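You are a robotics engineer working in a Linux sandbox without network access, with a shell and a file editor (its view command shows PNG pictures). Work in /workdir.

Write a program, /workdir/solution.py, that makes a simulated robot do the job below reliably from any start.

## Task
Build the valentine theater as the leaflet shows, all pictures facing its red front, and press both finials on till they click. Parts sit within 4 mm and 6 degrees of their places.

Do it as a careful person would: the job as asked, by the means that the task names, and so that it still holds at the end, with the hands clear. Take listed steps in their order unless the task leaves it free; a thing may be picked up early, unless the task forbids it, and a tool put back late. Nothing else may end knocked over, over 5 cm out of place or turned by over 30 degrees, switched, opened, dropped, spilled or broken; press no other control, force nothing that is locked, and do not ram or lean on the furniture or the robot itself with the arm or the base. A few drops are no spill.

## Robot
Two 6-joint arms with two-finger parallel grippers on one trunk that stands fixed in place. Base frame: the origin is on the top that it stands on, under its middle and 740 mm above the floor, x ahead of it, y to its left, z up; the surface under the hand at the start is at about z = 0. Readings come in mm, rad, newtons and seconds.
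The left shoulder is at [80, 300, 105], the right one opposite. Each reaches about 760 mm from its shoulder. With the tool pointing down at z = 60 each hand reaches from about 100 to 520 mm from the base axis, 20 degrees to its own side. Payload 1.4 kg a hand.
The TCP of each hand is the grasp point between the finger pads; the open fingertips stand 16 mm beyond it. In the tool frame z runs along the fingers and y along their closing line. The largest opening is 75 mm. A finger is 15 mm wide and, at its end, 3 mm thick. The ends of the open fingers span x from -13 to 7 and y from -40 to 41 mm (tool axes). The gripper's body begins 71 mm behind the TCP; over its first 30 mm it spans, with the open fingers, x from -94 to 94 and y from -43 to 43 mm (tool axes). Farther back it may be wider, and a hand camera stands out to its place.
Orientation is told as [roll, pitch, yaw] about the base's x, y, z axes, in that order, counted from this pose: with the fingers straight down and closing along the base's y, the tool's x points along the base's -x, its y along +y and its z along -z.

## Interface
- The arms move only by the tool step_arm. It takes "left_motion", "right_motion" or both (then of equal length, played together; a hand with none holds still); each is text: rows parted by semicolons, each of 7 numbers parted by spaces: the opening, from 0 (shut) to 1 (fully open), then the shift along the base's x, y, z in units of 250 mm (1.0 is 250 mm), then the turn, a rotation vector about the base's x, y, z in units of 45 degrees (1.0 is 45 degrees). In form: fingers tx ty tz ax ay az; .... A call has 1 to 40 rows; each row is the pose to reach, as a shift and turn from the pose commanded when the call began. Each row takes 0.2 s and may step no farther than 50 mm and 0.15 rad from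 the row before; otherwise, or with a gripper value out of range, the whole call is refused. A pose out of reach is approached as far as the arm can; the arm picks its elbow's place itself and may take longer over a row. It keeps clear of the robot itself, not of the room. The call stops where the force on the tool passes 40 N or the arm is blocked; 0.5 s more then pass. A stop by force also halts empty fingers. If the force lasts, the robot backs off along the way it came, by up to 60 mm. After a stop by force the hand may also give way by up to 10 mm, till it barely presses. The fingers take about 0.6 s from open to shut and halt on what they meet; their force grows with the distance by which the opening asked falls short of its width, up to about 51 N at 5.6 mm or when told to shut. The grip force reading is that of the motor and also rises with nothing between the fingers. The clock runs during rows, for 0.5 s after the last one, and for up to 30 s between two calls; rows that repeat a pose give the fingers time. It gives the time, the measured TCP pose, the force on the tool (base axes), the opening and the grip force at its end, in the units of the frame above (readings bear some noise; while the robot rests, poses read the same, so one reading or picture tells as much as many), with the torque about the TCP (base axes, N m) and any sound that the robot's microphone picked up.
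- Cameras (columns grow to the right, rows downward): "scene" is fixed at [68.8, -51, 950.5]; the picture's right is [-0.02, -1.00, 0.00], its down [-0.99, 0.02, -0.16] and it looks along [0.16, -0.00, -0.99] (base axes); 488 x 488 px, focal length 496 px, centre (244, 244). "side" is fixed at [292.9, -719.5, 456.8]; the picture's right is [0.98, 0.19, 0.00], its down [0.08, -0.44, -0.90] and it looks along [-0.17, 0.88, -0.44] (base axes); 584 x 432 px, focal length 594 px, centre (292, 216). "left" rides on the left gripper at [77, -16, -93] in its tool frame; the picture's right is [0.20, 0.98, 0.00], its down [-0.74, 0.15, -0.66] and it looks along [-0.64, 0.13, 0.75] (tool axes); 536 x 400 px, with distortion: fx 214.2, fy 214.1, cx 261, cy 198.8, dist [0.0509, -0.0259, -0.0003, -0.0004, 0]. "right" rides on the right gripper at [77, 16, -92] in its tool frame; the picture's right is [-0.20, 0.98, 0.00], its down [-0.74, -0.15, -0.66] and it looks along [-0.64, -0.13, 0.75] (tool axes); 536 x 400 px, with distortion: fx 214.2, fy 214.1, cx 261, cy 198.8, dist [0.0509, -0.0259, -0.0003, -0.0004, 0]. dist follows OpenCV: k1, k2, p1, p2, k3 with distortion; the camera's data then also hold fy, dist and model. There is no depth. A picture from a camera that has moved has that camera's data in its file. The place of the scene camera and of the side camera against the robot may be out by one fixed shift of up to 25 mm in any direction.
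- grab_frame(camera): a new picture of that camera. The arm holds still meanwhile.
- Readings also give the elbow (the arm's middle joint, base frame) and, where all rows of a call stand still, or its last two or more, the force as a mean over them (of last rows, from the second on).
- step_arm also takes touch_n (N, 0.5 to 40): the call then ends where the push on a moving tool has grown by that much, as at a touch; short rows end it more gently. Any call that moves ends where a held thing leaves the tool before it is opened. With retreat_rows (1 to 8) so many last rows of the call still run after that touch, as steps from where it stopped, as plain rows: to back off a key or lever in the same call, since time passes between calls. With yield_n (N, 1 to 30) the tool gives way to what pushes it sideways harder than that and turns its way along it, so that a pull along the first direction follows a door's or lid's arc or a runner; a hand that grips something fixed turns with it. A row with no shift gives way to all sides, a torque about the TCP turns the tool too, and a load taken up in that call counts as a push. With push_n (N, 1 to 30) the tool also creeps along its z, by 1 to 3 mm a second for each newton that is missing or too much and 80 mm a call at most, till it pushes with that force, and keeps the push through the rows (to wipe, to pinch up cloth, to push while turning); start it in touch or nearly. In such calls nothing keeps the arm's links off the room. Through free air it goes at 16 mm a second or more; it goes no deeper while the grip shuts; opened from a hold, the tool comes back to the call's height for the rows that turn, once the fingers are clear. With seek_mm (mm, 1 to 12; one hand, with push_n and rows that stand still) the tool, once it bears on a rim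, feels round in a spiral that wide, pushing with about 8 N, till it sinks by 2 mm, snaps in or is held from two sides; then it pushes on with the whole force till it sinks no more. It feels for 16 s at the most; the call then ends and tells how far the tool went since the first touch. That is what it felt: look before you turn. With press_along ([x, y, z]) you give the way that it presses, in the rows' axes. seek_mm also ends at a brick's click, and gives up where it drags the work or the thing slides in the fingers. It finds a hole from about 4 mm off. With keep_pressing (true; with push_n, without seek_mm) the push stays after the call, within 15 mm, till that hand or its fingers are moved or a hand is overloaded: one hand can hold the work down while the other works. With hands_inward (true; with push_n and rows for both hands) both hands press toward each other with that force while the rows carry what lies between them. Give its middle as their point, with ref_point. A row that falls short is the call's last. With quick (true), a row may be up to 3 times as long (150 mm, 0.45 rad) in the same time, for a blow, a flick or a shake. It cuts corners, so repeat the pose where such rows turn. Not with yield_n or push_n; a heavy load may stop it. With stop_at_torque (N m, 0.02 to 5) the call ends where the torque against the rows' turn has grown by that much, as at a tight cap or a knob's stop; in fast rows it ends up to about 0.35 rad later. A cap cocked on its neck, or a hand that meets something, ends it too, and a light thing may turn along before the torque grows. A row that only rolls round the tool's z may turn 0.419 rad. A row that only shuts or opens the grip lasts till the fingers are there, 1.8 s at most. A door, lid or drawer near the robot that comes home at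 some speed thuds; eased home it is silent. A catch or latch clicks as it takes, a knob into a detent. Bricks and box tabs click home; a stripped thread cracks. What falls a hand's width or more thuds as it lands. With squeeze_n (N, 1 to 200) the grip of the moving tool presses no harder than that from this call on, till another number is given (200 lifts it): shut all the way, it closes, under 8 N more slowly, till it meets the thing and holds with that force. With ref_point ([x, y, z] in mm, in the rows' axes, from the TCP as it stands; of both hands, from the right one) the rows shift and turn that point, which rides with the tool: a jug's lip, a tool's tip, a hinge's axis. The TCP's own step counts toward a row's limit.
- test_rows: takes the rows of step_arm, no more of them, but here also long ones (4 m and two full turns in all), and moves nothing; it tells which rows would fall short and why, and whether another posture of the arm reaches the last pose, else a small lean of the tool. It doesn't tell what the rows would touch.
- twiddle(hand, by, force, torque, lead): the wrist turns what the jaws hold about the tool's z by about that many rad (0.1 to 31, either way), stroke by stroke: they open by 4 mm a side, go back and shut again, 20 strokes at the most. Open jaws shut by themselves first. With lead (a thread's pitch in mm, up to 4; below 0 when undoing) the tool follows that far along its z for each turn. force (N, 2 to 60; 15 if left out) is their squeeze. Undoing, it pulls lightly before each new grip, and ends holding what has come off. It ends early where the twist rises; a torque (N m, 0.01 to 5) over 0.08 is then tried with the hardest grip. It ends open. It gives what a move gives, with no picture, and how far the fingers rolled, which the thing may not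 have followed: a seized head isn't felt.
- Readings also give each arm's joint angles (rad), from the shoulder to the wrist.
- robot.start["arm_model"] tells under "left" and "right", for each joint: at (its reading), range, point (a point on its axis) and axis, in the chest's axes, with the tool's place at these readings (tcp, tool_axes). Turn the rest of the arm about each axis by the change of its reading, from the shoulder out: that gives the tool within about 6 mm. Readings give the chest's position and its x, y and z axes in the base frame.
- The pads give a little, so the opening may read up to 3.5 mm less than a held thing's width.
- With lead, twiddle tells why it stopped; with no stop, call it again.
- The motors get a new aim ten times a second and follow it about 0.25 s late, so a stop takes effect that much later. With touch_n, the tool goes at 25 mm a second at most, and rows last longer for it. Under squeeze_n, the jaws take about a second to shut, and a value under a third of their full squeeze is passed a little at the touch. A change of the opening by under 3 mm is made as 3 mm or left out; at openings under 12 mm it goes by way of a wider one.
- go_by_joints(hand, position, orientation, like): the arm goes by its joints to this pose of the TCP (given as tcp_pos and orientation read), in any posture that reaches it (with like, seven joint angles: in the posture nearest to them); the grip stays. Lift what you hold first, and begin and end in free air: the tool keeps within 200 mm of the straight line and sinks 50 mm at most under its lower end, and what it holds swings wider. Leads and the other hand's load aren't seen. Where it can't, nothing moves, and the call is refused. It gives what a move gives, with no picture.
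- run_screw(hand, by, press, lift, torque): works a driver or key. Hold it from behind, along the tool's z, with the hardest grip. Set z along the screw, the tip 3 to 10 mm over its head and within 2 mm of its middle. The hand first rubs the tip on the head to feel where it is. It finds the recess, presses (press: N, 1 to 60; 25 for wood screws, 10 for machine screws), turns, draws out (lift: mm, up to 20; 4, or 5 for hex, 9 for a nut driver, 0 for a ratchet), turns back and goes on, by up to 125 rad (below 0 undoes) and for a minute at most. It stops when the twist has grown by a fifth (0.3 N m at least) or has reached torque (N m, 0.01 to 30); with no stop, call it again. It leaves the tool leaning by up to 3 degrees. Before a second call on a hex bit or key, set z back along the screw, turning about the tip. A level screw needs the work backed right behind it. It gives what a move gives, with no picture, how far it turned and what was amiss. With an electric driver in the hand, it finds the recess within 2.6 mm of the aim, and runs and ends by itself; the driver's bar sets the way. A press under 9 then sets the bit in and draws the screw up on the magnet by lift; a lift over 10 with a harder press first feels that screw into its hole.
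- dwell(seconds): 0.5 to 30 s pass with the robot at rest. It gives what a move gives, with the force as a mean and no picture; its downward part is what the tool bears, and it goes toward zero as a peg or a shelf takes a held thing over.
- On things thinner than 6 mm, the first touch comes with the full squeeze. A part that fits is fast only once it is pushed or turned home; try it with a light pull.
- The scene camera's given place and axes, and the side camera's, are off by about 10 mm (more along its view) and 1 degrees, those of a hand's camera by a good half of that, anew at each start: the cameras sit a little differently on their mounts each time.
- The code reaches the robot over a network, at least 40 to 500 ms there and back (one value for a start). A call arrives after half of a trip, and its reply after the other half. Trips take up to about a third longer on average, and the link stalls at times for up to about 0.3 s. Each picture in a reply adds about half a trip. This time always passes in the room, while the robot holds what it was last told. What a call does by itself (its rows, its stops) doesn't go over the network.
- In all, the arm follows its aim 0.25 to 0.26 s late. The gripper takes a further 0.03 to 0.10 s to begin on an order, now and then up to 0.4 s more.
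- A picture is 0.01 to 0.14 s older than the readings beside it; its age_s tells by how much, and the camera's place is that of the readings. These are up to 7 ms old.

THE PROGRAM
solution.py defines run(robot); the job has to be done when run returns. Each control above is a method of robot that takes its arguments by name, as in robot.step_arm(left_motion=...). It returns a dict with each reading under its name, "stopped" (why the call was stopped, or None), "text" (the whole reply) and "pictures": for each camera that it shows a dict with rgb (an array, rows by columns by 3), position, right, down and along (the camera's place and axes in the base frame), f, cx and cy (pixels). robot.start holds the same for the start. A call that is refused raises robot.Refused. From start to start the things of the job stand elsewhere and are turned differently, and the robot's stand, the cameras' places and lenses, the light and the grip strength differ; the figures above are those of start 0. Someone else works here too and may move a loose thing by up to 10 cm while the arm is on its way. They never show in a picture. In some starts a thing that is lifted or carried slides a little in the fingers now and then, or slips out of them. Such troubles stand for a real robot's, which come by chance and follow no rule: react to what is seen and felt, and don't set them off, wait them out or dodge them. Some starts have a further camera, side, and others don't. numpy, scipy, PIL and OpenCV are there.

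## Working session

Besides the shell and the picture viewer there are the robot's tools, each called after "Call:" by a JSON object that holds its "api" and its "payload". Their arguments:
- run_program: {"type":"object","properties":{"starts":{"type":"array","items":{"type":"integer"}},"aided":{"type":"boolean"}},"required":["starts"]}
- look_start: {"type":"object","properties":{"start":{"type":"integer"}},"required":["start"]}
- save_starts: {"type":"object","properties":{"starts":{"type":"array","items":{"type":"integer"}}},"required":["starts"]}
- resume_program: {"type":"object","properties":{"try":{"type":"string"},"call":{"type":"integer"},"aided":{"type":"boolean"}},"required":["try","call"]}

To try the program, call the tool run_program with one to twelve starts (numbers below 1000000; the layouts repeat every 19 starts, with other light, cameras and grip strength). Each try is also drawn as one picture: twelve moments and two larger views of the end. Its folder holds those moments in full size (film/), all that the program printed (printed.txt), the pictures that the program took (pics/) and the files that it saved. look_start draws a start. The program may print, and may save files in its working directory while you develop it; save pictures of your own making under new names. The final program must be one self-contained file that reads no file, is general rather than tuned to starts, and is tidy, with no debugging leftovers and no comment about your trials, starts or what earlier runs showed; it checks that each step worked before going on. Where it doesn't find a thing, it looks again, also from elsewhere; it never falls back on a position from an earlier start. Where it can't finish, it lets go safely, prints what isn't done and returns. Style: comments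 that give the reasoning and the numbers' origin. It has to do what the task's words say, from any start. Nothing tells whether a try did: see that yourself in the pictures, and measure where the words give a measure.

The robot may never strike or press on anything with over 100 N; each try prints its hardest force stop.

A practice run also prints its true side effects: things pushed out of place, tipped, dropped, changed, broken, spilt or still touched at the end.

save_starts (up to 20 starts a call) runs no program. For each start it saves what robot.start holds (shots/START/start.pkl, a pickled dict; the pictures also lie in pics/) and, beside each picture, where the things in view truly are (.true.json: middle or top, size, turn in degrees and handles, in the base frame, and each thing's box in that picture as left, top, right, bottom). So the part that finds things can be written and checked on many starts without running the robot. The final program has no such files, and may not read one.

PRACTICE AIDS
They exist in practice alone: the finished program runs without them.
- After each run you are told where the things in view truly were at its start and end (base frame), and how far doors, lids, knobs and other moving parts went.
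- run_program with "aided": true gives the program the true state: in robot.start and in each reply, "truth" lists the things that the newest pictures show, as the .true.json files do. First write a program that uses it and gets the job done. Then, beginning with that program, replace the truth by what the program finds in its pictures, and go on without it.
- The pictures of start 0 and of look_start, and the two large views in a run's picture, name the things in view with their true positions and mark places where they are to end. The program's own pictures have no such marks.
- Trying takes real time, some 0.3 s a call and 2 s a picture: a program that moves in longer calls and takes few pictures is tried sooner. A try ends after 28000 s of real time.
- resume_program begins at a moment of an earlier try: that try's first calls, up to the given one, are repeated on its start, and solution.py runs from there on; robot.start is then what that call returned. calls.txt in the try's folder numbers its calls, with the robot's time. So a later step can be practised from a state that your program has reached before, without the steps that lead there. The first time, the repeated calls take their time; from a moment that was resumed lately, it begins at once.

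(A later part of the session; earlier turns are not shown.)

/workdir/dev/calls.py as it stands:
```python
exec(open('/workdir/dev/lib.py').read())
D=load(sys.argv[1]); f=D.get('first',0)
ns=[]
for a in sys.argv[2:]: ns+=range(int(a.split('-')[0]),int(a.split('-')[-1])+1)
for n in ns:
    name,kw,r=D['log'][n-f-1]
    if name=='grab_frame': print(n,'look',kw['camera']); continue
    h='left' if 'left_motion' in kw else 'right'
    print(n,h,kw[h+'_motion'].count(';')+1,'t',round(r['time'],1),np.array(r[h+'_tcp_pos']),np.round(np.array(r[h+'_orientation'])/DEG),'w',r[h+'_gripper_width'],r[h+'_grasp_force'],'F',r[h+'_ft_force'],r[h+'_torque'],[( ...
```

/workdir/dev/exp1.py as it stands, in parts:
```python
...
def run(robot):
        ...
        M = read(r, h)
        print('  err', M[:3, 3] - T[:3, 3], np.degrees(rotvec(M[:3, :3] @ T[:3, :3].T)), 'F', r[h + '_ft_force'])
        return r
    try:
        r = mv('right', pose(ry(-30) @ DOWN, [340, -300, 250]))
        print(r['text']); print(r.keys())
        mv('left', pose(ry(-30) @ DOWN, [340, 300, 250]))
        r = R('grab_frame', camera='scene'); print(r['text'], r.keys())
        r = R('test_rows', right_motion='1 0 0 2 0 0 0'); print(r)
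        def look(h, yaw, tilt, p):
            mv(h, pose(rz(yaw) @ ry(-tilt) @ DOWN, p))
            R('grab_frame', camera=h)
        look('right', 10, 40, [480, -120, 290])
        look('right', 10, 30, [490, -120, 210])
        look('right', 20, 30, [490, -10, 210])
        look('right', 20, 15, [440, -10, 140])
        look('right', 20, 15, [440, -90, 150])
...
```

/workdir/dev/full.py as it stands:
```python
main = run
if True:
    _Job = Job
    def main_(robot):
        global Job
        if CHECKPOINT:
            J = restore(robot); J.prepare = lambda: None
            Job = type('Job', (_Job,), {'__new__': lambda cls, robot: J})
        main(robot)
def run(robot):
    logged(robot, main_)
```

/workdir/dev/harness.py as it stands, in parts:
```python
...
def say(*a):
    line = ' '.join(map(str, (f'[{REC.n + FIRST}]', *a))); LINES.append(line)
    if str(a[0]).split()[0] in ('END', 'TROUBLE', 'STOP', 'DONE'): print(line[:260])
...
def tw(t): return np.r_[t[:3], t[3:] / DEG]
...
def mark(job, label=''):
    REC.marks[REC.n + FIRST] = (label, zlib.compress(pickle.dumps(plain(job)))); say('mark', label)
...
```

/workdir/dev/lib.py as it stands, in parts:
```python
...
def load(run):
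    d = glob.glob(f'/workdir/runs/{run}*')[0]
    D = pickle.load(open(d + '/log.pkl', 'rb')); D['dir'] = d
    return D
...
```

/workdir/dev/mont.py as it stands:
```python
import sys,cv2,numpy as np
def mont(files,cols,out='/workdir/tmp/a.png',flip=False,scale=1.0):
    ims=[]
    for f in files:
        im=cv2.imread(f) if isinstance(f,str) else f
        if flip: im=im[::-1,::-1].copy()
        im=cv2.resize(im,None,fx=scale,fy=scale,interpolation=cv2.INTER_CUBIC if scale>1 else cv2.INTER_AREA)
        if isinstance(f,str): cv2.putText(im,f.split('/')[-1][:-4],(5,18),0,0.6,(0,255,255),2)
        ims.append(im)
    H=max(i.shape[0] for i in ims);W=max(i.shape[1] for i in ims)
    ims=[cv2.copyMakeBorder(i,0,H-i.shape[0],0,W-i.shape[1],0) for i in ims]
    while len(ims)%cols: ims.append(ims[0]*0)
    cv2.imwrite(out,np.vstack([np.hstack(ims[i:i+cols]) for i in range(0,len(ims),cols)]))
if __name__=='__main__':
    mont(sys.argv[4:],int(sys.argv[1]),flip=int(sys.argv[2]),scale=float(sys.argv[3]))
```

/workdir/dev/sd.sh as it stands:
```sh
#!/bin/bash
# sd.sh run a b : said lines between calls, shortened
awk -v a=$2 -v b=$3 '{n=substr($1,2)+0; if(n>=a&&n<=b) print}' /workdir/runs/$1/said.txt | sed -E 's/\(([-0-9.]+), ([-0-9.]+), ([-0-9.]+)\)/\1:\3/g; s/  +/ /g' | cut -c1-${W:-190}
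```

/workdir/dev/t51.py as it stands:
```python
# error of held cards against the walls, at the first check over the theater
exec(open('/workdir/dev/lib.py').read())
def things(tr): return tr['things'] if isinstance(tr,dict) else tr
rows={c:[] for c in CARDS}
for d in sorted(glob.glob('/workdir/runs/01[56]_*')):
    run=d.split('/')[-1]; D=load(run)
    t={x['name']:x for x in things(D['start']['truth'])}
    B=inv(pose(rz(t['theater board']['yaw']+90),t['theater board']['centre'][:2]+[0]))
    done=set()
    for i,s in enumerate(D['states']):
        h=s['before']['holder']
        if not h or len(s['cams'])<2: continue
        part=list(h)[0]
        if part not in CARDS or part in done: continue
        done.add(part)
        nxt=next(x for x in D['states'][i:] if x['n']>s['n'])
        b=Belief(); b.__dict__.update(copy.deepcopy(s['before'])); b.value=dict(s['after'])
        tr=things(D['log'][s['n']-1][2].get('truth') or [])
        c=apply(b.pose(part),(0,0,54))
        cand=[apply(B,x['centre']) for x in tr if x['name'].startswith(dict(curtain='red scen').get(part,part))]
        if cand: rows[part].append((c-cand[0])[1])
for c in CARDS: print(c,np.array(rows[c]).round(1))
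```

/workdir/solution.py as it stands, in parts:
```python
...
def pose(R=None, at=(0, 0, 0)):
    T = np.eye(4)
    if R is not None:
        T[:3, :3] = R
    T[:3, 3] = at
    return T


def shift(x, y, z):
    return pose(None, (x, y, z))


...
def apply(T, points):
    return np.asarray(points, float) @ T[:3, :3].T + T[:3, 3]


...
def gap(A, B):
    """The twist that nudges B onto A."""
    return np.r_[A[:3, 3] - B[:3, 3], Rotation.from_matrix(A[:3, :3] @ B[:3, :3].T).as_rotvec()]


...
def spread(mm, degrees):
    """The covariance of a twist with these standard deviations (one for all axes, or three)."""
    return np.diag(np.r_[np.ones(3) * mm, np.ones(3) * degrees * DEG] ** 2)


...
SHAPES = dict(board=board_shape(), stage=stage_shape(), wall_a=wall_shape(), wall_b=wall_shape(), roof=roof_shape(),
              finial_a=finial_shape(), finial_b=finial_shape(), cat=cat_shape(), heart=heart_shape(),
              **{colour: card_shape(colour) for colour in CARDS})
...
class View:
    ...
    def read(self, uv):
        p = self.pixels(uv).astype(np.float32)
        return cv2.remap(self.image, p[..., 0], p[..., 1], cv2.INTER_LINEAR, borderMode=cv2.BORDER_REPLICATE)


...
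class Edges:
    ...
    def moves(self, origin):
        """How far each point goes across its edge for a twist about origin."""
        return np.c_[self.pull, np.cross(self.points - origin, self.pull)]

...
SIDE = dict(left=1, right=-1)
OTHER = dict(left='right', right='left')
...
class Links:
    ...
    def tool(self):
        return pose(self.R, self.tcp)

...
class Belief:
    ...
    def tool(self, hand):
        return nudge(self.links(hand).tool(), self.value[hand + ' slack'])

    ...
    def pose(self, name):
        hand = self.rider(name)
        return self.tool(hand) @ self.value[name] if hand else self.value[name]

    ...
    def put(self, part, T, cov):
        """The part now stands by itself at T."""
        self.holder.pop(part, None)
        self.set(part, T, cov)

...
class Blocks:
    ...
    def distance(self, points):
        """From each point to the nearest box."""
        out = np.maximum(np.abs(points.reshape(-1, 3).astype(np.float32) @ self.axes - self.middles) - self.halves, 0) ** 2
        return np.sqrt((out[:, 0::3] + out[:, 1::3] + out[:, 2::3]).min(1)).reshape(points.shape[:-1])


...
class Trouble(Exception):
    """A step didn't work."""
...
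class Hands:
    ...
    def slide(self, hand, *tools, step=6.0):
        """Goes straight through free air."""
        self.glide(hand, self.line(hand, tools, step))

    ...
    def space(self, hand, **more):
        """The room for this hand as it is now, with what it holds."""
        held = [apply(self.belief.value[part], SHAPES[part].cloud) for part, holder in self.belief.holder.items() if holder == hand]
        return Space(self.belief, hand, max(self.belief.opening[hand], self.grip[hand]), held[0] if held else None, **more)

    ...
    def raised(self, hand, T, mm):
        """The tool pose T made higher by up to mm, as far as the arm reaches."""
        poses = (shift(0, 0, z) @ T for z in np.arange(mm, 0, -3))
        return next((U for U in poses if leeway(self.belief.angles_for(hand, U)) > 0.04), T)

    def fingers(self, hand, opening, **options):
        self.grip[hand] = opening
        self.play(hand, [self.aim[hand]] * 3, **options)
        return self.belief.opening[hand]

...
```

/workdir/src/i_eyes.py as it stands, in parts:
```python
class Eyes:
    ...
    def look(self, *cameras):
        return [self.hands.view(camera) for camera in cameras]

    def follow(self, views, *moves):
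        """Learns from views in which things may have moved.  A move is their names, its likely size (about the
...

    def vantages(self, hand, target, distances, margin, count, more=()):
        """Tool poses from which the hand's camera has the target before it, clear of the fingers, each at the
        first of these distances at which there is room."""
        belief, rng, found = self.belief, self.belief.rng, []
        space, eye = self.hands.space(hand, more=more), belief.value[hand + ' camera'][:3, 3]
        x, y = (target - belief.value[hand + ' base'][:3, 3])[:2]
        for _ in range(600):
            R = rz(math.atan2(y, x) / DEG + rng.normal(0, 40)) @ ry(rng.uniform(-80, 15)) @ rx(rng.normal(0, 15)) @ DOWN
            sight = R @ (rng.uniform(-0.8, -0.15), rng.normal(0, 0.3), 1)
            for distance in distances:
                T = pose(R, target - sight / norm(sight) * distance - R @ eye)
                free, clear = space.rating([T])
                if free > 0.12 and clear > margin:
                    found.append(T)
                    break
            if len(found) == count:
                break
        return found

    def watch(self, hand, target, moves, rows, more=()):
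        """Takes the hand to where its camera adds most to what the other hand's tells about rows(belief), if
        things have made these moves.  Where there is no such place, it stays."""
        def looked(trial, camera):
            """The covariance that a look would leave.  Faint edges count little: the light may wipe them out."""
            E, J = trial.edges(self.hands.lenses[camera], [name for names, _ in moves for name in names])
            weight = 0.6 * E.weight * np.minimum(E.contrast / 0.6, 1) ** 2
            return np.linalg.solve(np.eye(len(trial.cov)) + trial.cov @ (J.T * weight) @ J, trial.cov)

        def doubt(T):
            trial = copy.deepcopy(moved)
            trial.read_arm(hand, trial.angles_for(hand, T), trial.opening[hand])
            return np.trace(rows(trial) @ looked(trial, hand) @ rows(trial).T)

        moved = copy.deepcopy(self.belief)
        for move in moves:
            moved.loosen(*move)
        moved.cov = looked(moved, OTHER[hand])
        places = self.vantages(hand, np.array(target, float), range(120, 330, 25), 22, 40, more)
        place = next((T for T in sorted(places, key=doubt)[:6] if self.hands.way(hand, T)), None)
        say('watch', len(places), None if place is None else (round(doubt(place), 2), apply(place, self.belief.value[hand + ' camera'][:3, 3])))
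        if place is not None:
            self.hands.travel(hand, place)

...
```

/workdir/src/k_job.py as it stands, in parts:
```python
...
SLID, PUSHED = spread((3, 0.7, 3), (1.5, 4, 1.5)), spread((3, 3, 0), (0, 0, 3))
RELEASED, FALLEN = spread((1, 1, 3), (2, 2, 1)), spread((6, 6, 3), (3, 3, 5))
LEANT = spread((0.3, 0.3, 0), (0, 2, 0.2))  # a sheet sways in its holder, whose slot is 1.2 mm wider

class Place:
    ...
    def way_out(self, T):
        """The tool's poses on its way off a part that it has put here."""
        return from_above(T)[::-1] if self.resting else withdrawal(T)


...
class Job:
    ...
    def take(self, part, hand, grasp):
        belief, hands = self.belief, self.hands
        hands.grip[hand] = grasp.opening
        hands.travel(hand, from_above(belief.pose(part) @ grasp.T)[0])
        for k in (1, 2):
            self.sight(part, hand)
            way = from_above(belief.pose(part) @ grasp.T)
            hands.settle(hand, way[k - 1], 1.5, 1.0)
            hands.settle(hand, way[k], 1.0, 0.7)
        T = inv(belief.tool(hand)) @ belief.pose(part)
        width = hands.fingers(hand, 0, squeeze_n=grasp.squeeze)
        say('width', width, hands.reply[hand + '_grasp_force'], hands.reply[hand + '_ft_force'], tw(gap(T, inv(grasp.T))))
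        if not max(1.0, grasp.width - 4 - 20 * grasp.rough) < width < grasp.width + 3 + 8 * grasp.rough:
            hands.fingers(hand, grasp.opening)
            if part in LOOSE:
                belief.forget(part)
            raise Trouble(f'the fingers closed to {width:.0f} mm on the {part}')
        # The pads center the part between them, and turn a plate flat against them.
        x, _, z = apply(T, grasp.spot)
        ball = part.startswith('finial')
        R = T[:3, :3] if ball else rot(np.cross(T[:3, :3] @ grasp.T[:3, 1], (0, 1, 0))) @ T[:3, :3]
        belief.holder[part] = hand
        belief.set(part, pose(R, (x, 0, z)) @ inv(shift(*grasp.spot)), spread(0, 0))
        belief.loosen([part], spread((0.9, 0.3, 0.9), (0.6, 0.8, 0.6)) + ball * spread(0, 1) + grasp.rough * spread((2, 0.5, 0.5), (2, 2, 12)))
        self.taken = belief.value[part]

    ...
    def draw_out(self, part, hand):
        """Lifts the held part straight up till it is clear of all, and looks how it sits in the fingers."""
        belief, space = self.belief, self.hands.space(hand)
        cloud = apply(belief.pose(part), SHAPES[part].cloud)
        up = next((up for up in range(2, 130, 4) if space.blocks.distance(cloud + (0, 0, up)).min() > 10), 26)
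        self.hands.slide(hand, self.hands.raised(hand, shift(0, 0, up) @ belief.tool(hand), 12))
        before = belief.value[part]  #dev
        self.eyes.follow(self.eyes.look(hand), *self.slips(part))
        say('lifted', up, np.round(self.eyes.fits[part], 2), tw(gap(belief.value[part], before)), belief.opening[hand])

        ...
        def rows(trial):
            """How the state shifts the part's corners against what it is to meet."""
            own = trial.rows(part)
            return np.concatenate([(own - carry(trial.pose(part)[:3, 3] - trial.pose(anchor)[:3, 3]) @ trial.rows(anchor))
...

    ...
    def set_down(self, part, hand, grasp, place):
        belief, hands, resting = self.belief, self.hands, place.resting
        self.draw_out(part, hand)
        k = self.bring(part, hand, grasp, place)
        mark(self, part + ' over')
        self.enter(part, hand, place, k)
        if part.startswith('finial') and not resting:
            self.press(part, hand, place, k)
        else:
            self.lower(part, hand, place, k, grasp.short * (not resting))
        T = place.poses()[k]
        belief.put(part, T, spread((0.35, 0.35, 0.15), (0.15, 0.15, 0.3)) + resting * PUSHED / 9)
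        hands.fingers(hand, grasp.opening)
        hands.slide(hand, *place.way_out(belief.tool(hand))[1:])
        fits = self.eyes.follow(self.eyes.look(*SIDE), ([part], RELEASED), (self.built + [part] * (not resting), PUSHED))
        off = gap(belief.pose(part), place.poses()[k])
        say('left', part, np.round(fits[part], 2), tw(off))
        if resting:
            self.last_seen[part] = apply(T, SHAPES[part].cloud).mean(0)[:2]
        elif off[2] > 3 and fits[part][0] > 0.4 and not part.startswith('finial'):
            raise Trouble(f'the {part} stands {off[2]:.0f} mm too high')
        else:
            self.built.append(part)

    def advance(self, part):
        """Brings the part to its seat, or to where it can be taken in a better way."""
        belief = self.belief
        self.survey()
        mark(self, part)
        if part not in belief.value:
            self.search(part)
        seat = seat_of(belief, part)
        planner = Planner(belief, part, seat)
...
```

View /workdir/tmp/a.png

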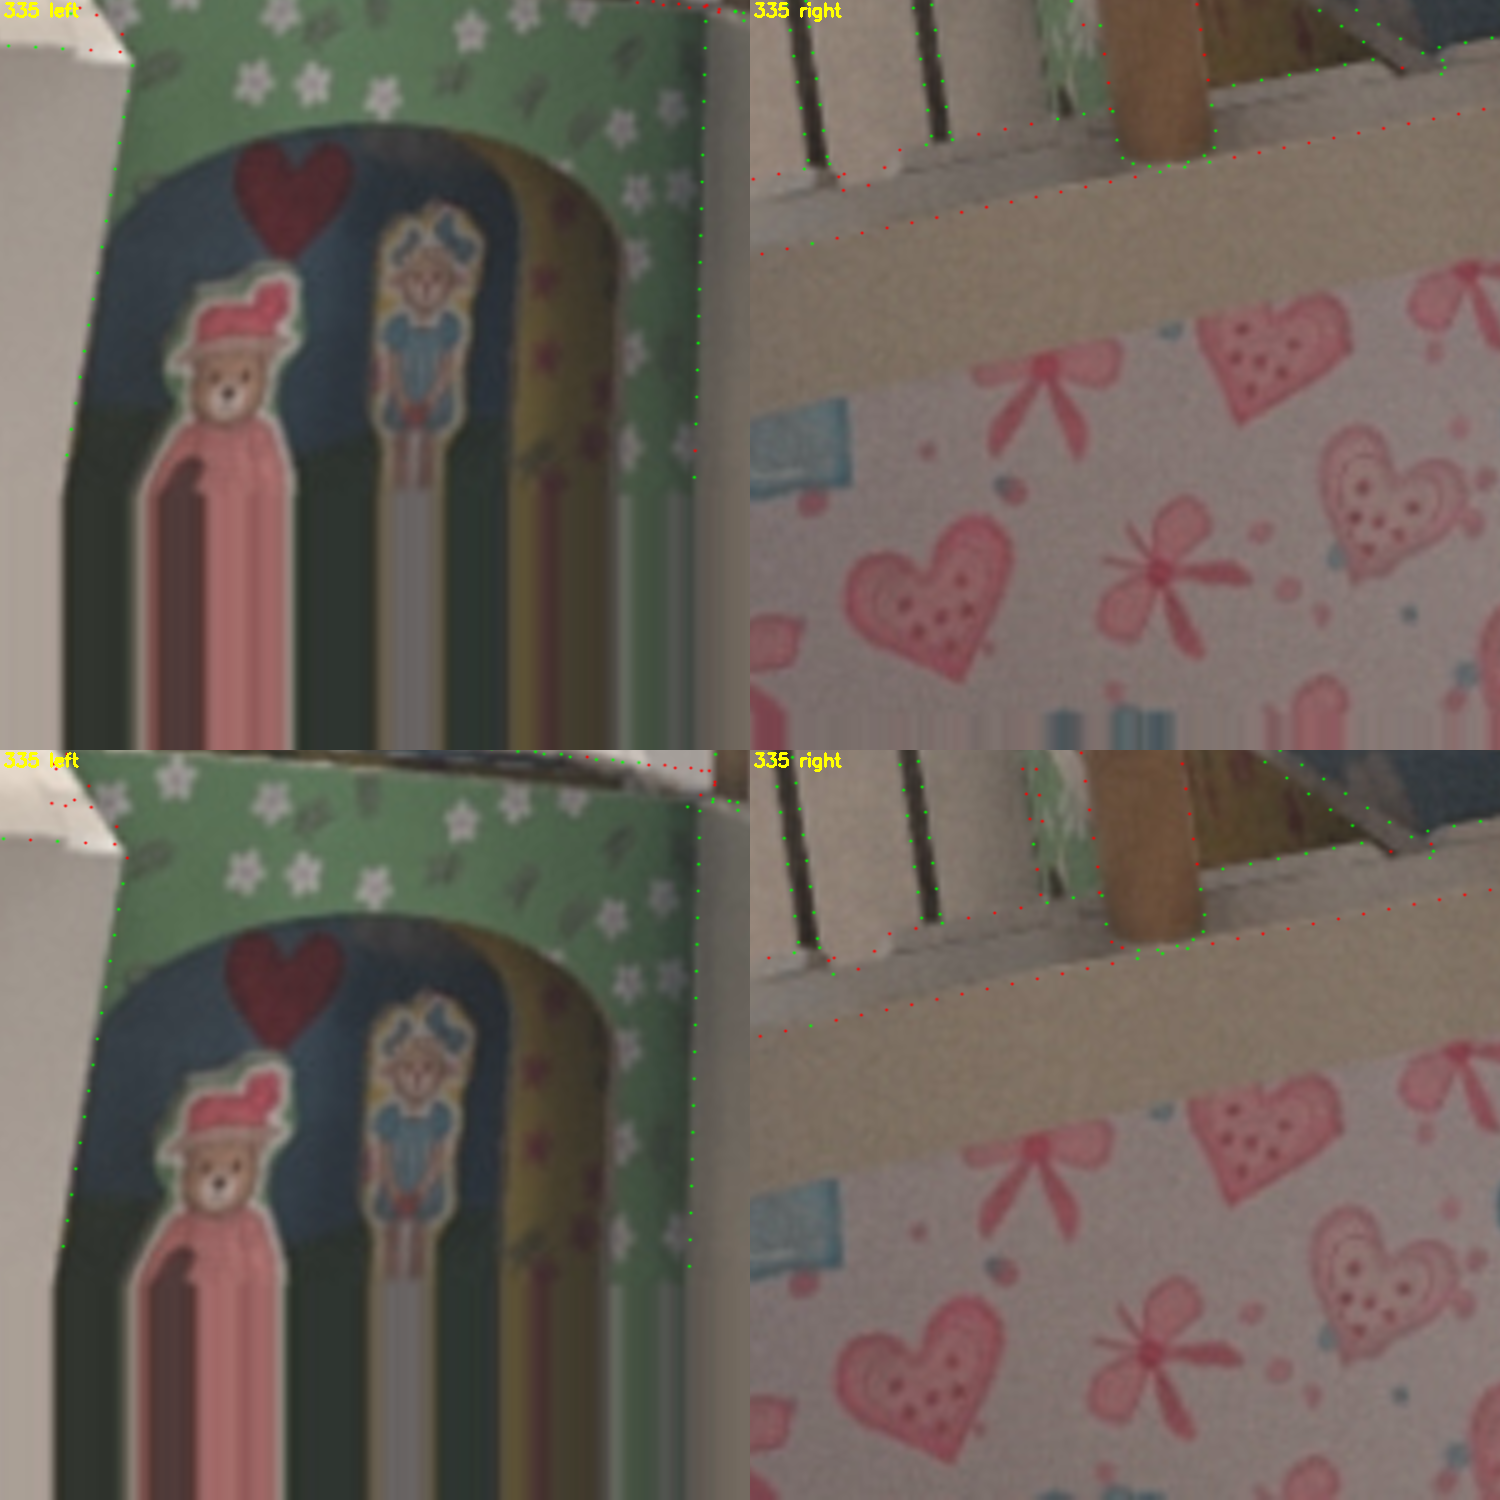

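```bash
cd /workdir; grep -h PLAN runs/017_*/said.txt | awk '{print $3,$4,$5,$6,$(NF>10?10:8)}' | grep -E "blue|yellow|green|pink|curtain" | head -0; grep -h PLAN runs/01[67]_*/said.txt | grep -E " (14|28) False" | cut -c1-100 | head; n=$(grep -m1 "mark roof" runs/017_start62/said.txt | tr -d '[]' | cut -d' ' -f1); dev/sd.sh 017_start62 $n $((n+50)); dev/sd.sh 017_start63 400 425; python3 dev/calls.py 017_start63 413-417 | cut -c1-200
```

```text
[271] PLAN green right hd90 t55 at(0, 0, 98) 14 False None 2.72
[365] PLAN pink right hd90 t55 at(0, 0, 98) 14 False None 2.76
[210] PLAN yellow right hd90 t52 at(0, 0, 98) 14 False None 2.76
[267] PLAN green right hd90 t52 at(0, 0, 98) 14 False None 2.7
[324] PLAN pink right hd90 t55 at(0, 0, 98) 14 False None 2.76
[377] PLAN curtain right hd90 t55 at(0, 0, 98) 14 False None 2.76
[147] PLAN blue right hd90 t52 at(0, -39, 86) 28 False None 1.88
[205] PLAN yellow right hd90 t55 at(0, -13, 98) 14 False None 2.6
[259] PLAN green right hd90 t55 at(0, 0, 98) 14 False None 2.7
[154] PLAN blue right hd90 t49 at(0, 0, 98) 14 False None 2.61
[437] mark roof
[437] PLAN roof left hd-90 t28 at0:20 0 False None 2.31
[439] approach roof [ 0.65 151. ] [-0.03 -0.29 0.13 0.01 -0.01 -0.05]
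[443] approach roof [ 0.63 176. ] [-0.03 -0.04 0.03 0. 0.01 0.1 ]
[445] width 17.4 56.5 [-0.2, 0.2, -0.2] [ 0.8 -0.17 0.55 0.12 0.06 -0.32]
[447] WIDE roof 89 [ 0.04 187. ] [ 0.59 170. ] [ -0.73 -0.35 -10.64 -0.27 0.69 -0.33]
[447] lifted 14 [ 0.59 170. ] [ 4.65 -0.14 9.36 0.35 -0.06 0.05] 16.7
[447] bring -0.0 0
[447] trouble as the roof is held, its place is out of reach
[449] lifted 2 [ 0.61 170. ] [ 0.01 0. 0. -0.03 -0.03 -0. ] 16.7
[449] bring -0.0 0
[449] trouble as the roof is held, its place is out of reach
[451] lifted 2 [ 0.59 166. ] [-0. -0. 0.02 -0.01 0.01 -0.02] 16.7
[451] bring -0.0 0
[451] trouble as the roof is held, its place is out of reach
[453] lifted 2 [ 0.54 167. ] [ 0.01 0.01 0.01 0. 0. -0. ] 16.7
[453] bring 1.43 0
[454] watch 16 (np.float64(0.17), array([-227.97, 1. , 177.94]))
[457] check [ 0.56 304. ] moved [ 0.03 -0.02 -0.08 0.01 0.03 0.01] since taken [ 4.69 -0.15 9.31]
[457] mark roof over
[465] check [ 0.59 291. ] moved [-0.03 0. -0. -0. -0.03 0. ] since taken [ 4.65 -0.15 9.31]
[465] hover [0. 0. 0.] off [-0.71 -0.09 0.23 0.08 -0.12 0.12]
[470] feel True [6.5:-1.0, 4.1:0.3, 2.6:-0.8, 1.9:-1.0, 0.5:4.3] max 4.3 [-0.3 -0.03 0.46 -0.17 0.23 -0.11]
[475] left roof [ 0.74 271. ] [0.4 0.25 0.38 0.03 0.2 0.05]
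[478] mark roof
[478] PLAN roof left hd-90 t28 at0:20 0 False None 2.31
[480] approach roof [ 0.66 150. ] [-0.02 -0.19 0.05 -0. 0.04 -0.16]
[483] approach roof [ 0.64 174. ] [ 0.02 -0.08 -0. 0.01 0.04 0.06]
[485] width 17.4 57.3 [-0.3, -0.4, 0.2] [ 0.13 0.17 0.3 -0.22 0.17 -0.13]
[487] lifted 14 [ 0.56 190. ] [ 0.18 -0.03 -0.49 -0.03 -0.19 -0.17] 17.4
[487] bring 1.03 0
[400] mark curtain
[400] PLAN curtain right hd90 t40 at0:98 0 False None 3.0
[402] approach curtain [ 0.49 80. ] [-0.04 0. 0. -0. 0.01 0.03]
[408] approach curtain [ 0.56 88. ] [-0.05 -0. -0. -0. 0. 0.02]
[411] width 2.0 55.6 [0.3, 0.9, 1.1] [ 0.17 -0.55 0.62 -0.09 0.08 0.02]
[413] lifted 26 [ 0.62 95. ] [-0.06 0.17 -0.62 -0.19 0.07 0.01] 2.0
[413] bring 1.74 0
[414] watch 40 (np.float64(0.76), array([-188.79, 118.03, 127.87]))
[415] STOP left hand out of reach, approached as far as the arm can row 22 (row 22: the arm can't take that pose from this posture; short by 6.0 mm and 0.017 rad)
[415] trouble the left hand was stopped: out of reach
[417] lifted 2 [ 0.52 100. ] [ 0.13 0.01 -0.11 0.03 0.01 0.06] 2.0
[417] bring 1.74 0
[418] watch 40 (np.float64(0.63), array([-149.69, 121.5 , 112.16]))
[421] check [ 0.64 179. ] moved [-0.06 -0.01 -0.11 0.02 -0.01 -0. ] since taken [ 0. 0.17 -0.83]
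[421] mark curtain over
413 look right
414 right 20 t 733.4 [264.5 -63.4 265.8] [ -0. -41.  92.] w 2.0 55.9 F [0.8, 1.3, 1.3] [0.02, 0.01, 0.03] [] 
415 left 40 t 741.6 [206.  208.6 670.6] [-163.  -59.  132.] w 33.5 0.1 F [-0.7, -0.8, 1.7] [0.01, 0.02, -0.01] [('left hand out of reach, approached as far as the arm can', "row 22 (row 22: the arm ca
416 right 3 t 742.9 [265.  -63.4 281.2] [ -0. -41.  92.] w 2.0 56.3 F [-0.4, -0.4, 0.0] [0.04, -0.02, -0.02] [] 
417 look right
```

```bash
cd /workdir; python3 dev/slides.py $(ls runs | grep ^017) | cut -c1-100 | head -70; sed -i "s/01\[56\]_/017_/" dev/t51.py; python3 dev/t51.py; grep -h "hover" runs/017_*/said.txt | wc -l; grep -h "mark.*over" runs/017_*/said.txt | wc -l; grep -h EARLY runs/017_*/said.txt
```

```text
== 017_start39
== 017_start48
75 wall_a err [0.87 0.2  0.89] slid since last -5.0
349 green err [0.08 0.38 3.99] slid since last -4.0
351 green err [-0.37  0.49  4.29] slid since last -0.4
408 green err [-0.57  0.41  3.01] slid since last 0.5
410 green err [0.2  0.24 2.99] slid since last -0.0
467 green err [-0.38 -1.21  2.81] slid since last 1.7
469 green err [ 0.02 -1.12  3.32] slid since last -0.7
473 green err [-0.08 -0.25  3.26] slid since last 0.4
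481 green err [ 0.19 -0.06  3.48] slid since last -0.3
== 017_start55
231 yellow err [0.27 0.27 0.41] slid since last -2.8
347 green err [-0.94 -1.26  3.21] slid since last -5.1
349 green err [-0.27 -0.81  3.3 ] slid since last -0.2
408 green err [-0.59  0.71  3.36] slid since last 0.7
410 green err [-0.06  0.54  3.58] slid since last -0.5
469 green err [-0.27 -0.13  3.2 ] slid since last 1.4
471 green err [0.09 0.92 2.82] slid since last 0.2
539 green err [-1.07 -0.21  3.83] slid since last -1.7
541 green err [ 0.37 -0.69  3.75] slid since last -0.2
597 green err [-0.7   0.23  5.85] slid since last -2.0
599 green err [-0.22  0.86  4.92] slid since last 0.8
== 017_start56
66 wall_a err [-0.45 -0.48  0.97] slid since last 2.3
348 pink err [-0.11  0.37  0.85] slid since last -2.2
356 pink err [0.13 0.15 1.32] slid since last -6.0
== 017_start57
507 finial_a err [ 0.37 -0.86 -0.11] slid since last 2.1
686 cat err [-2.45  0.11  0.14] slid since last -0.1
== 017_start58
68 wall_a err [-0.28  0.9   3.59] slid since last -2.8
72 wall_a err [ 0.34 -0.15  0.99] slid since last -4.2
347 pink err [ 0.   -0.2   0.45] slid since last -8.5
416 curtain err [-0.17 -0.12  0.31] slid since last -3.5
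652 cat err [-2.26  0.94  0.81] slid since last 0.0
== 017_start59
33 wall_a err [1.92 3.11 1.7 ] slid since last 0.0
== 017_start60
== 017_start61
348 green err [-0.18  0.06  4.39] slid since last -5.5
412 green err [-0.69 -0.33  8.65] slid since last -2.6
414 green err [ 0.06 -0.68  9.16] slid since last -0.6
477 pink err [ 0.4  -0.48  1.24] slid since last -3.9
645 finial_a err [-0.02  0.32 -0.72] slid since last 2.9
== 017_start62
36 wall_a err [ 0.12 -0.13  3.6 ] slid since last -3.2
125 wall_b err [ 0.42 -0.87  0.56] slid since last -2.2
487 roof err [-0.43 -0.46  0.29] slid since last 11.5
== 017_start63
68 wall_a err [ 0.89 -0.05 -0.3 ] slid since last 2.4
723 cat err [-0.32  0.76  0.02] slid since last -4.1
== 017_start64
33 wall_a err [ 0.38 -0.7  15.5 ] slid since last 0.0
65 wall_a err [ 0.56 -0.37  1.12] slid since last 13.0
342 green err [-0.24 -0.45  4.58] slid since last -5.7
344 green err [-0.14 -0.57  4.24] slid since last 0.6
405 green err [-0.08 -0.52  5.84] slid since last -1.3
407 green err [ 0.21 -0.63  6.64] slid since last -0.9
468 pink err [ 0.75 -0.15 -1.67] slid since last -4.8
737 cat err [-2.35  0.16  0.98] slid since last 0.0
blue [ 0.3 -0.7 -0.9 -0.1  0.5  0.1  0.  -0.2  0.5 -0.2 -0.1 -0.3]
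yellow [ 0.2 -0.5  0.3 -0.3  0.2 -0.  -0.2 -0.6  0.2 -0.3  0.  -0.6]
green [-0.5 -0.5 -1.   0.3 -0.   0.7  0.  -0.5  0.1  0.8  0.2  0.5]
pink [ 0.1 -0.3 -0.5  0.4 -0.1  0.5  0.1 -0.2 -0.5  0.1 -0.1  0.1]
curtain [ 0.3 -0.4 -0.4 -0.2 -0.1 -0.2  0.3  0.1  0.1 -0.6 -0.5 -0.5]
184
177
```

```bash
cd /workdir; python3 - <<'EOF'
def sub(f,a,b):
    s=open(f).read(); assert s.count(a)==1,(f,a,s.count(a)); open(f,'w').write(s.replace(a,b))
f='src/k_job.py'
s=open(f).read()
i,j=s.index("        T = place.poses()[k]\n        belief.put(part, T, spread((0.35"),s.index('    def advance')
s=s[:i]+'''        belief.put(part, place.poses()[k], SEATED)
        hands.fingers(hand, grasp.opening)
        hands.slide(hand, *place.way_out(belief.tool(hand))[1:])
        mark(self, 'left')
        self.confirm(part, OTHER[hand], place, k)

    def confirm(self, part, watcher, place, k):
        """Looks whether a part that was let go has stayed down in its place.  From low down, the edges behind a
        card can pass for its own, so a doubt is settled from higher up."""
        belief, resting = self.belief, place.resting
        for sure in (False, True):
            belief.put(part, place.poses()[k], SEATED + resting * PUSHED / 9)
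            cloud = apply(belief.pose(part), SHAPES[part].cloud)
            if sure:
                top = np.r_[cloud.mean(0)[:2], cloud[:, 2].max()]
                self.eyes.watch(watcher, top, [([part], RELEASED)], lambda trial: trial.rows(part)[:3], lowest=top[2] + 100)
            fit = self.eyes.follow(self.eyes.look(*SIDE), ([part], RELEASED), (self.built + [part] * (not resting), PUSHED))[part]
            height = belief.pose(part)[2, 3] - place.poses()[k][2, 3]
            say('left', part, np.round(fit, 2), tw(gap(belief.pose(part), place.poses()[k])))
            if resting:
                self.last_seen[part] = cloud.mean(0)[:2]
                return
            if height < 3 or fit[0] < 0.4 or part.startswith('finial'):  # a finial has clicked
                self.built.append(part)
                return
        raise Trouble(f'the {part} stands {height:.0f} mm too high')

'''+s[j:]
open(f,'w').write(s)
sub(f,"""        belief, hands, resting = self.belief, self.hands, place.resting
        self.draw_out(part, hand)""","""        belief, hands = self.belief, self.hands
        self.draw_out(part, hand)""")
sub(f,"if part.startswith('finial') and not resting:","if part.startswith('finial') and not place.resting:")
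sub(f,"grasp.short * (not resting))","grasp.short * (not place.resting))")
sub(f,"""LEANT = spread""","""SEATED = spread((0.35, 0.35, 0.15), (0.15, 0.15, 0.3))  # a part's play in its seat
LEANT = spread""")
sub(f,"""        up = next((up for up in range(2, 130, 4) if space.blocks.distance(cloud + (0, 0, up)).min() > 10), 26)
        self.hands.slide(hand, self.hands.raised(hand, shift(0, 0, up) @ belief.tool(hand), 12))
""","""        up = next((up for up in range(2, 150, 4) if space.blocks.distance(cloud + (0, 0, up)).min() > 10), 26)
        self.hands.slide(hand, self.hands.raised(hand, shift(0, 0, min(up, 26)) @ belief.tool(hand), max(up - 14, 12)))
""")
f='src/i_eyes.py'
sub(f,"def watch(self, hand, target, moves, rows, more=()):","def watch(self, hand, target, moves, rows, more=(), lowest=0):")
sub(f,'''        things have made these moves.  Where there is no such place, it stays."""''','''        things have made these moves.  It keeps clear of the boxes in more, and its camera above lowest.  Where
        there is no such place, it stays."""''')
sub(f,"places = self.vantages(hand, np.array(target, float), range(120, 330, 25), 22, 40, more)","places = self.vantages(hand, np.array(target, float), range(120, 330, 25), 22, 40, more, lowest)")
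sub(f,"def vantages(self, hand, target, distances, margin, count, more=()):","def vantages(self, hand, target, distances, margin, count, more=(), lowest=0):")
sub(f,"if free > 0.12 and clear > margin:","if free > 0.12 and clear > margin and apply(T, eye)[2] > lowest:")
EOF
grep -n "mark green over" runs/017_start55/said.txt | head -1; grep -n "mark green over" runs/017_start61/said.txt | head -2; python3 dev/build.py dev/harness.py dev/full.py @017_start61:354; cat >> solution.py <<'EOF'
STEPS = STEPS[:5]
EOF
```

```text
91:[291] mark green over
91:[292] mark green over
112:[354] mark green over
```

Call:
{"api": "resume_program", "payload": {"try": "017_start61", "call": 354, "aided": true}}

```text
start 61: the program ran to its end; ended at 602 s after 3 calls; force stops 0; side effects: none; picture: runs/018_start61/film.png
truly, at the start (base frame, mm): grooved side wall middle [417.0, 240.0, 76.0], turned -90.0 degrees; grooved side wall middle [417.0, 320.0, 76.0], turned -90.0 degrees; red scenery card middle [393.0, -105.0, 60.0], turned -90.0 degrees; pink scenery card middle [317.0, -105.0, 60.0], turned -90.0 degrees; green scenery card middle [470.0, -105.0, 60.0], turned -90.0 degrees; yellow scenery card middle [355.0, -105.0, 60.0], turned -90.0 degrees; blue scenery card middle [434.0, -105.0, 60.0], turned -90.0 degrees; theater roof middle [209.0, 326.0, 17.0], turned -82.0 degrees; gold heart crest middle [245.0, -172.0, 35.0], turned -90.0 degrees; cat actor figure middle [245.0, -98.0, 43.0], turned -90.0 degrees; gold finial middle [257.0, -59.0, 16.0], turned -98.0 degrees; gold finial middle [218.0, -35.0, 23.0], turned -90.0 degrees; theater stage middle [343.0, 90.0, 16.0], turned -90.0 degrees; theater board middle [345.0, 90.0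, 10.0], turned -90.0 degrees; tea towel middle [343.0, 527.0, 22.0], its own corners [[479.0, 541.0, 1.0], [359.0, 589.0, 1.0], [216.0, 443.0, 1.0], [323.0, 580.0, 30.0]], 20% lying open; theater leaflet middle [610.0, 90.0, 133.0], turned -90.0 degrees
truly, at the end (base frame, mm): grooved side wall middle [355.0, 27.0, 82.0], turned 90.0 degrees; grooved side wall middle [355.0, 153.0, 82.0], turned -90.0 degrees; red scenery card middle [392.0, -105.0, 60.0], turned -90.0 degrees; pink scenery card middle [316.0, -105.0, 60.0], turned -90.0 degrees; green scenery card middle [321.0, -453.0, 54.0], turned 150.0 degrees; yellow scenery card middle [377.0, 90.0, 80.0], turned -90.0 degrees; blue scenery card middle [399.0, 90.0, 80.0], turned -90.0 degrees; theater roof middle [209.0, 326.0, 17.0], turned -82.0 degrees; gold heart crest middle [245.0, -172.0, 35.0], turned -90.0 degrees; cat actor figure middle [245.0, -98.0, 43.0], turned -90.0 degrees; gold finial middle [257.0, -59.0, 16.0], turned -98.0 degrees; gold finial middle [218.0, -35.0, 23.0], turned -90.0 degrees; tea towel middle [343.0, 527.0, 22.0], its own corners [[479.0, 541.0, 1.0], [359.0, 589.0, 1.0], [216.0, 443.0, 1.0], [323.0, 580.0, 30.0]], 20% lying open
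[356] STOP stopped stopped in row 27 (right hand): the held thing left the tool; the commanded pose is now the measured one
Traceback (most recent call last):
  File "solution.py", line 1931, in build
    self.advance(part)
    ~~~~~~~~~~~~^^^^^^
  File "solution.py", line 1862, in advance
    mark(self, part)
    ~~~~^^^^^^^^^^^^
  File "solution.py", line 2014, in mark
    REC.marks[REC.n + FIRST] = (label, zlib.compress(pickle.dumps(plain(job)))); say('mark', label)
                                                     ~~~~~~~~~~~~^^^^^^^^^^^^
AttributeError: Can't get local object 'main_.<locals>.<lambda>'
```

```bash
cd /workdir; python3 dev/calls.py 018_start61 1-3 | cut -c1-260; python3 - <<'EOF'
exec(open('/workdir/dev/lib.py').read())
D=load('018_start61')
for name,kw,r in D['log']: print(name, r['text'][:700] if name!='grab_frame' else '', '\n')
print(D['log'][1][1]['right_motion'].replace('; ','\n')[:1900])
EOF
```

```text
step_arm time: 596.3
left_tcp_pos: [295.4, 483.2, 289.9]
left_orientation: [0.047, -0.749, 0.598]
left_ft_force: [0.1, -0.1, -0.9]
left_torque: [0.01, 0.01, 0.01]
left_gripper_width: 33.6
left_grasp_force: 0.1
left_joint angles: [-0.648, -0.255, 0.0, 1.499, 1.147, 1.585, -0.035]
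left_elbow: [22.9, 272.0, 361.0]
right_tcp_pos: [358.1, 84.5, 271.2]
right_orientation: [-0.009, -0.848, 1.585]
right_ft_force: [0.9, 0.5, 0.0]
right_torque: [-0.02, -0.01, -0.01]
right_gripper_width: 2.1
right_grasp_force: 51.1
right_joint angles: [0.77, 0.571, 0.0, 0.628, 1.276, 1.0, -0.607]
right_elbow: [177.1, -187.1, 327.1]
left joints allow a turn about the tool's z of: [2.094, -2.094]
chest position: [0.1, -0.1, 105.3] 

step_arm time: 602.2
left_tcp_pos: [295.4, 483.3, 290.1]
left_orientation: [0.047, -0.749, 0.598]
left_ft_force: [0.3, -1.2, -0.7]
left_torque: [0.0, 0.01, -0.01]
left_gripper_width: 33.6
left_grasp_force: 0.1
left_joint angles: [-0.648, -0.253, 0.0, 1.499, 1.147, 1.585, -0.037]
left_elbow: [22.9, 272.0, 361.0]
right_tcp_pos: [305.1, -466.9, 292.8]
right_orientation: [0.002, -0.74, -0.567]
right_ft_force: [-0.1, 0.6, -0.4]
right_torque: [0.02, -0.03, -0.02]
right_gripper_width: 0.0
right_grasp_force: 36.8
right_joint angles: [-0.609, -0.244, 0.0, 1.471, 1.173, 1.541, -0.031]
right_elbow: [24.0, -275.0, 361.1]
right joints allow a turn about the tool's z of: [2.094, -2.094]
chest position: [0.1, -0.1, 

grab_frame  

0.00000 0.00593 -0.00732 -0.00367 -0.00731 0.00127 -0.00805
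0.00000 0.02133 -0.02663 -0.00076 -0.01008 0.00227 -0.03060
0.00000 0.04612 -0.05894 0.00399 -0.01459 0.00399 -0.06793
0.00000 0.07905 -0.10439 0.01040 -0.02066 0.00648 -0.11968
0.00000 0.11840 -0.16310 0.01828 -0.02806 0.00979 -0.18532
0.00000 0.16205 -0.23502 0.02736 -0.03652 0.01401 -0.26420
0.00000 0.20763 -0.31988 0.03732 -0.04572 0.01917 -0.35552
0.00000 0.25254 -0.41708 0.04784 -0.05534 0.02531 -0.45833
0.00000 0.29416 -0.52561 0.05856 -0.06502 0.03243 -0.57157
0.00000 0.32997 -0.64406 0.06910 -0.07444 0.04048 -0.69404
0.00000 0.35770 -0.77055 0.07912 -0.08327 0.04936 -0.82444
0.00000 0.37552 -0.90284 0.08829 -0.09123 0.05897 -0.96136
0.00000 0.38209 -1.03840 0.09631 -0.09810 0.06911 -1.10334
0.00000 0.37672 -1.17453 0.10295 -0.10368 0.07959 -1.24880
0.00000 0.35938 -1.30852 0.10803 -0.10787 0.09018 -1.39615
0.00000 0.33066 -1.43781 0.11145 -0.11062 0.10065 -1.54376
0.00000 0.29175 -1.56014 0.11318 -0.11193 0.11076 -1.68999
0.00000 0.24433 -1.67363 0.11328 -0.11189 0.12029 -1.83319
0.00000 0.19040 -1.77689 0.11187 -0.11063 0.12907 -1.97177
0.00000 0.13218 -1.86904 0.10914 -0.10832 0.13694 -2.10418
0.00000 0.07197 -1.94970 0.10534 -0.10520 0.14381 -2.22893
0.00000 0.01200 -2.01893 0.10074 -0.10149 0.14962 -2.34461
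0.00000 -0.04566 -2.07715 0.09568 -0.09746 0.15440 -2.44994
0.00000 -0.09917 -2.12505 0.09046 -0.09336 0.15819 -2.54373
0.00000 -0.14694 -2.16348 0.08541 -0.08943 0.16108 -2.62492
0.00000 -0.18768 -2.19334 0.08082 -0.08589 0.16320 -2.69263
0.00000 -0.22037 -2.21551 0.07695 -0.08293 0.16468 -2.74608
0.00000 -0.24423 -2.23075 0.07403 -0.08071 0.16563 -2.78469
0.00000 -0.25875 -2.23965 0.07221 -0.07933 0.16615 -2.80803
0.00000 -0.26362 -2.24258 0.07159 -0.07886 0.16632 -2.81584Traceback (most recent call last):
  File "/workdir/dev/calls.py", line 6, in <module>
    name,kw,r=D['log'][n-f-1]
              ~~~~~~~~^^^^^^^
IndexError: list index out of range
```

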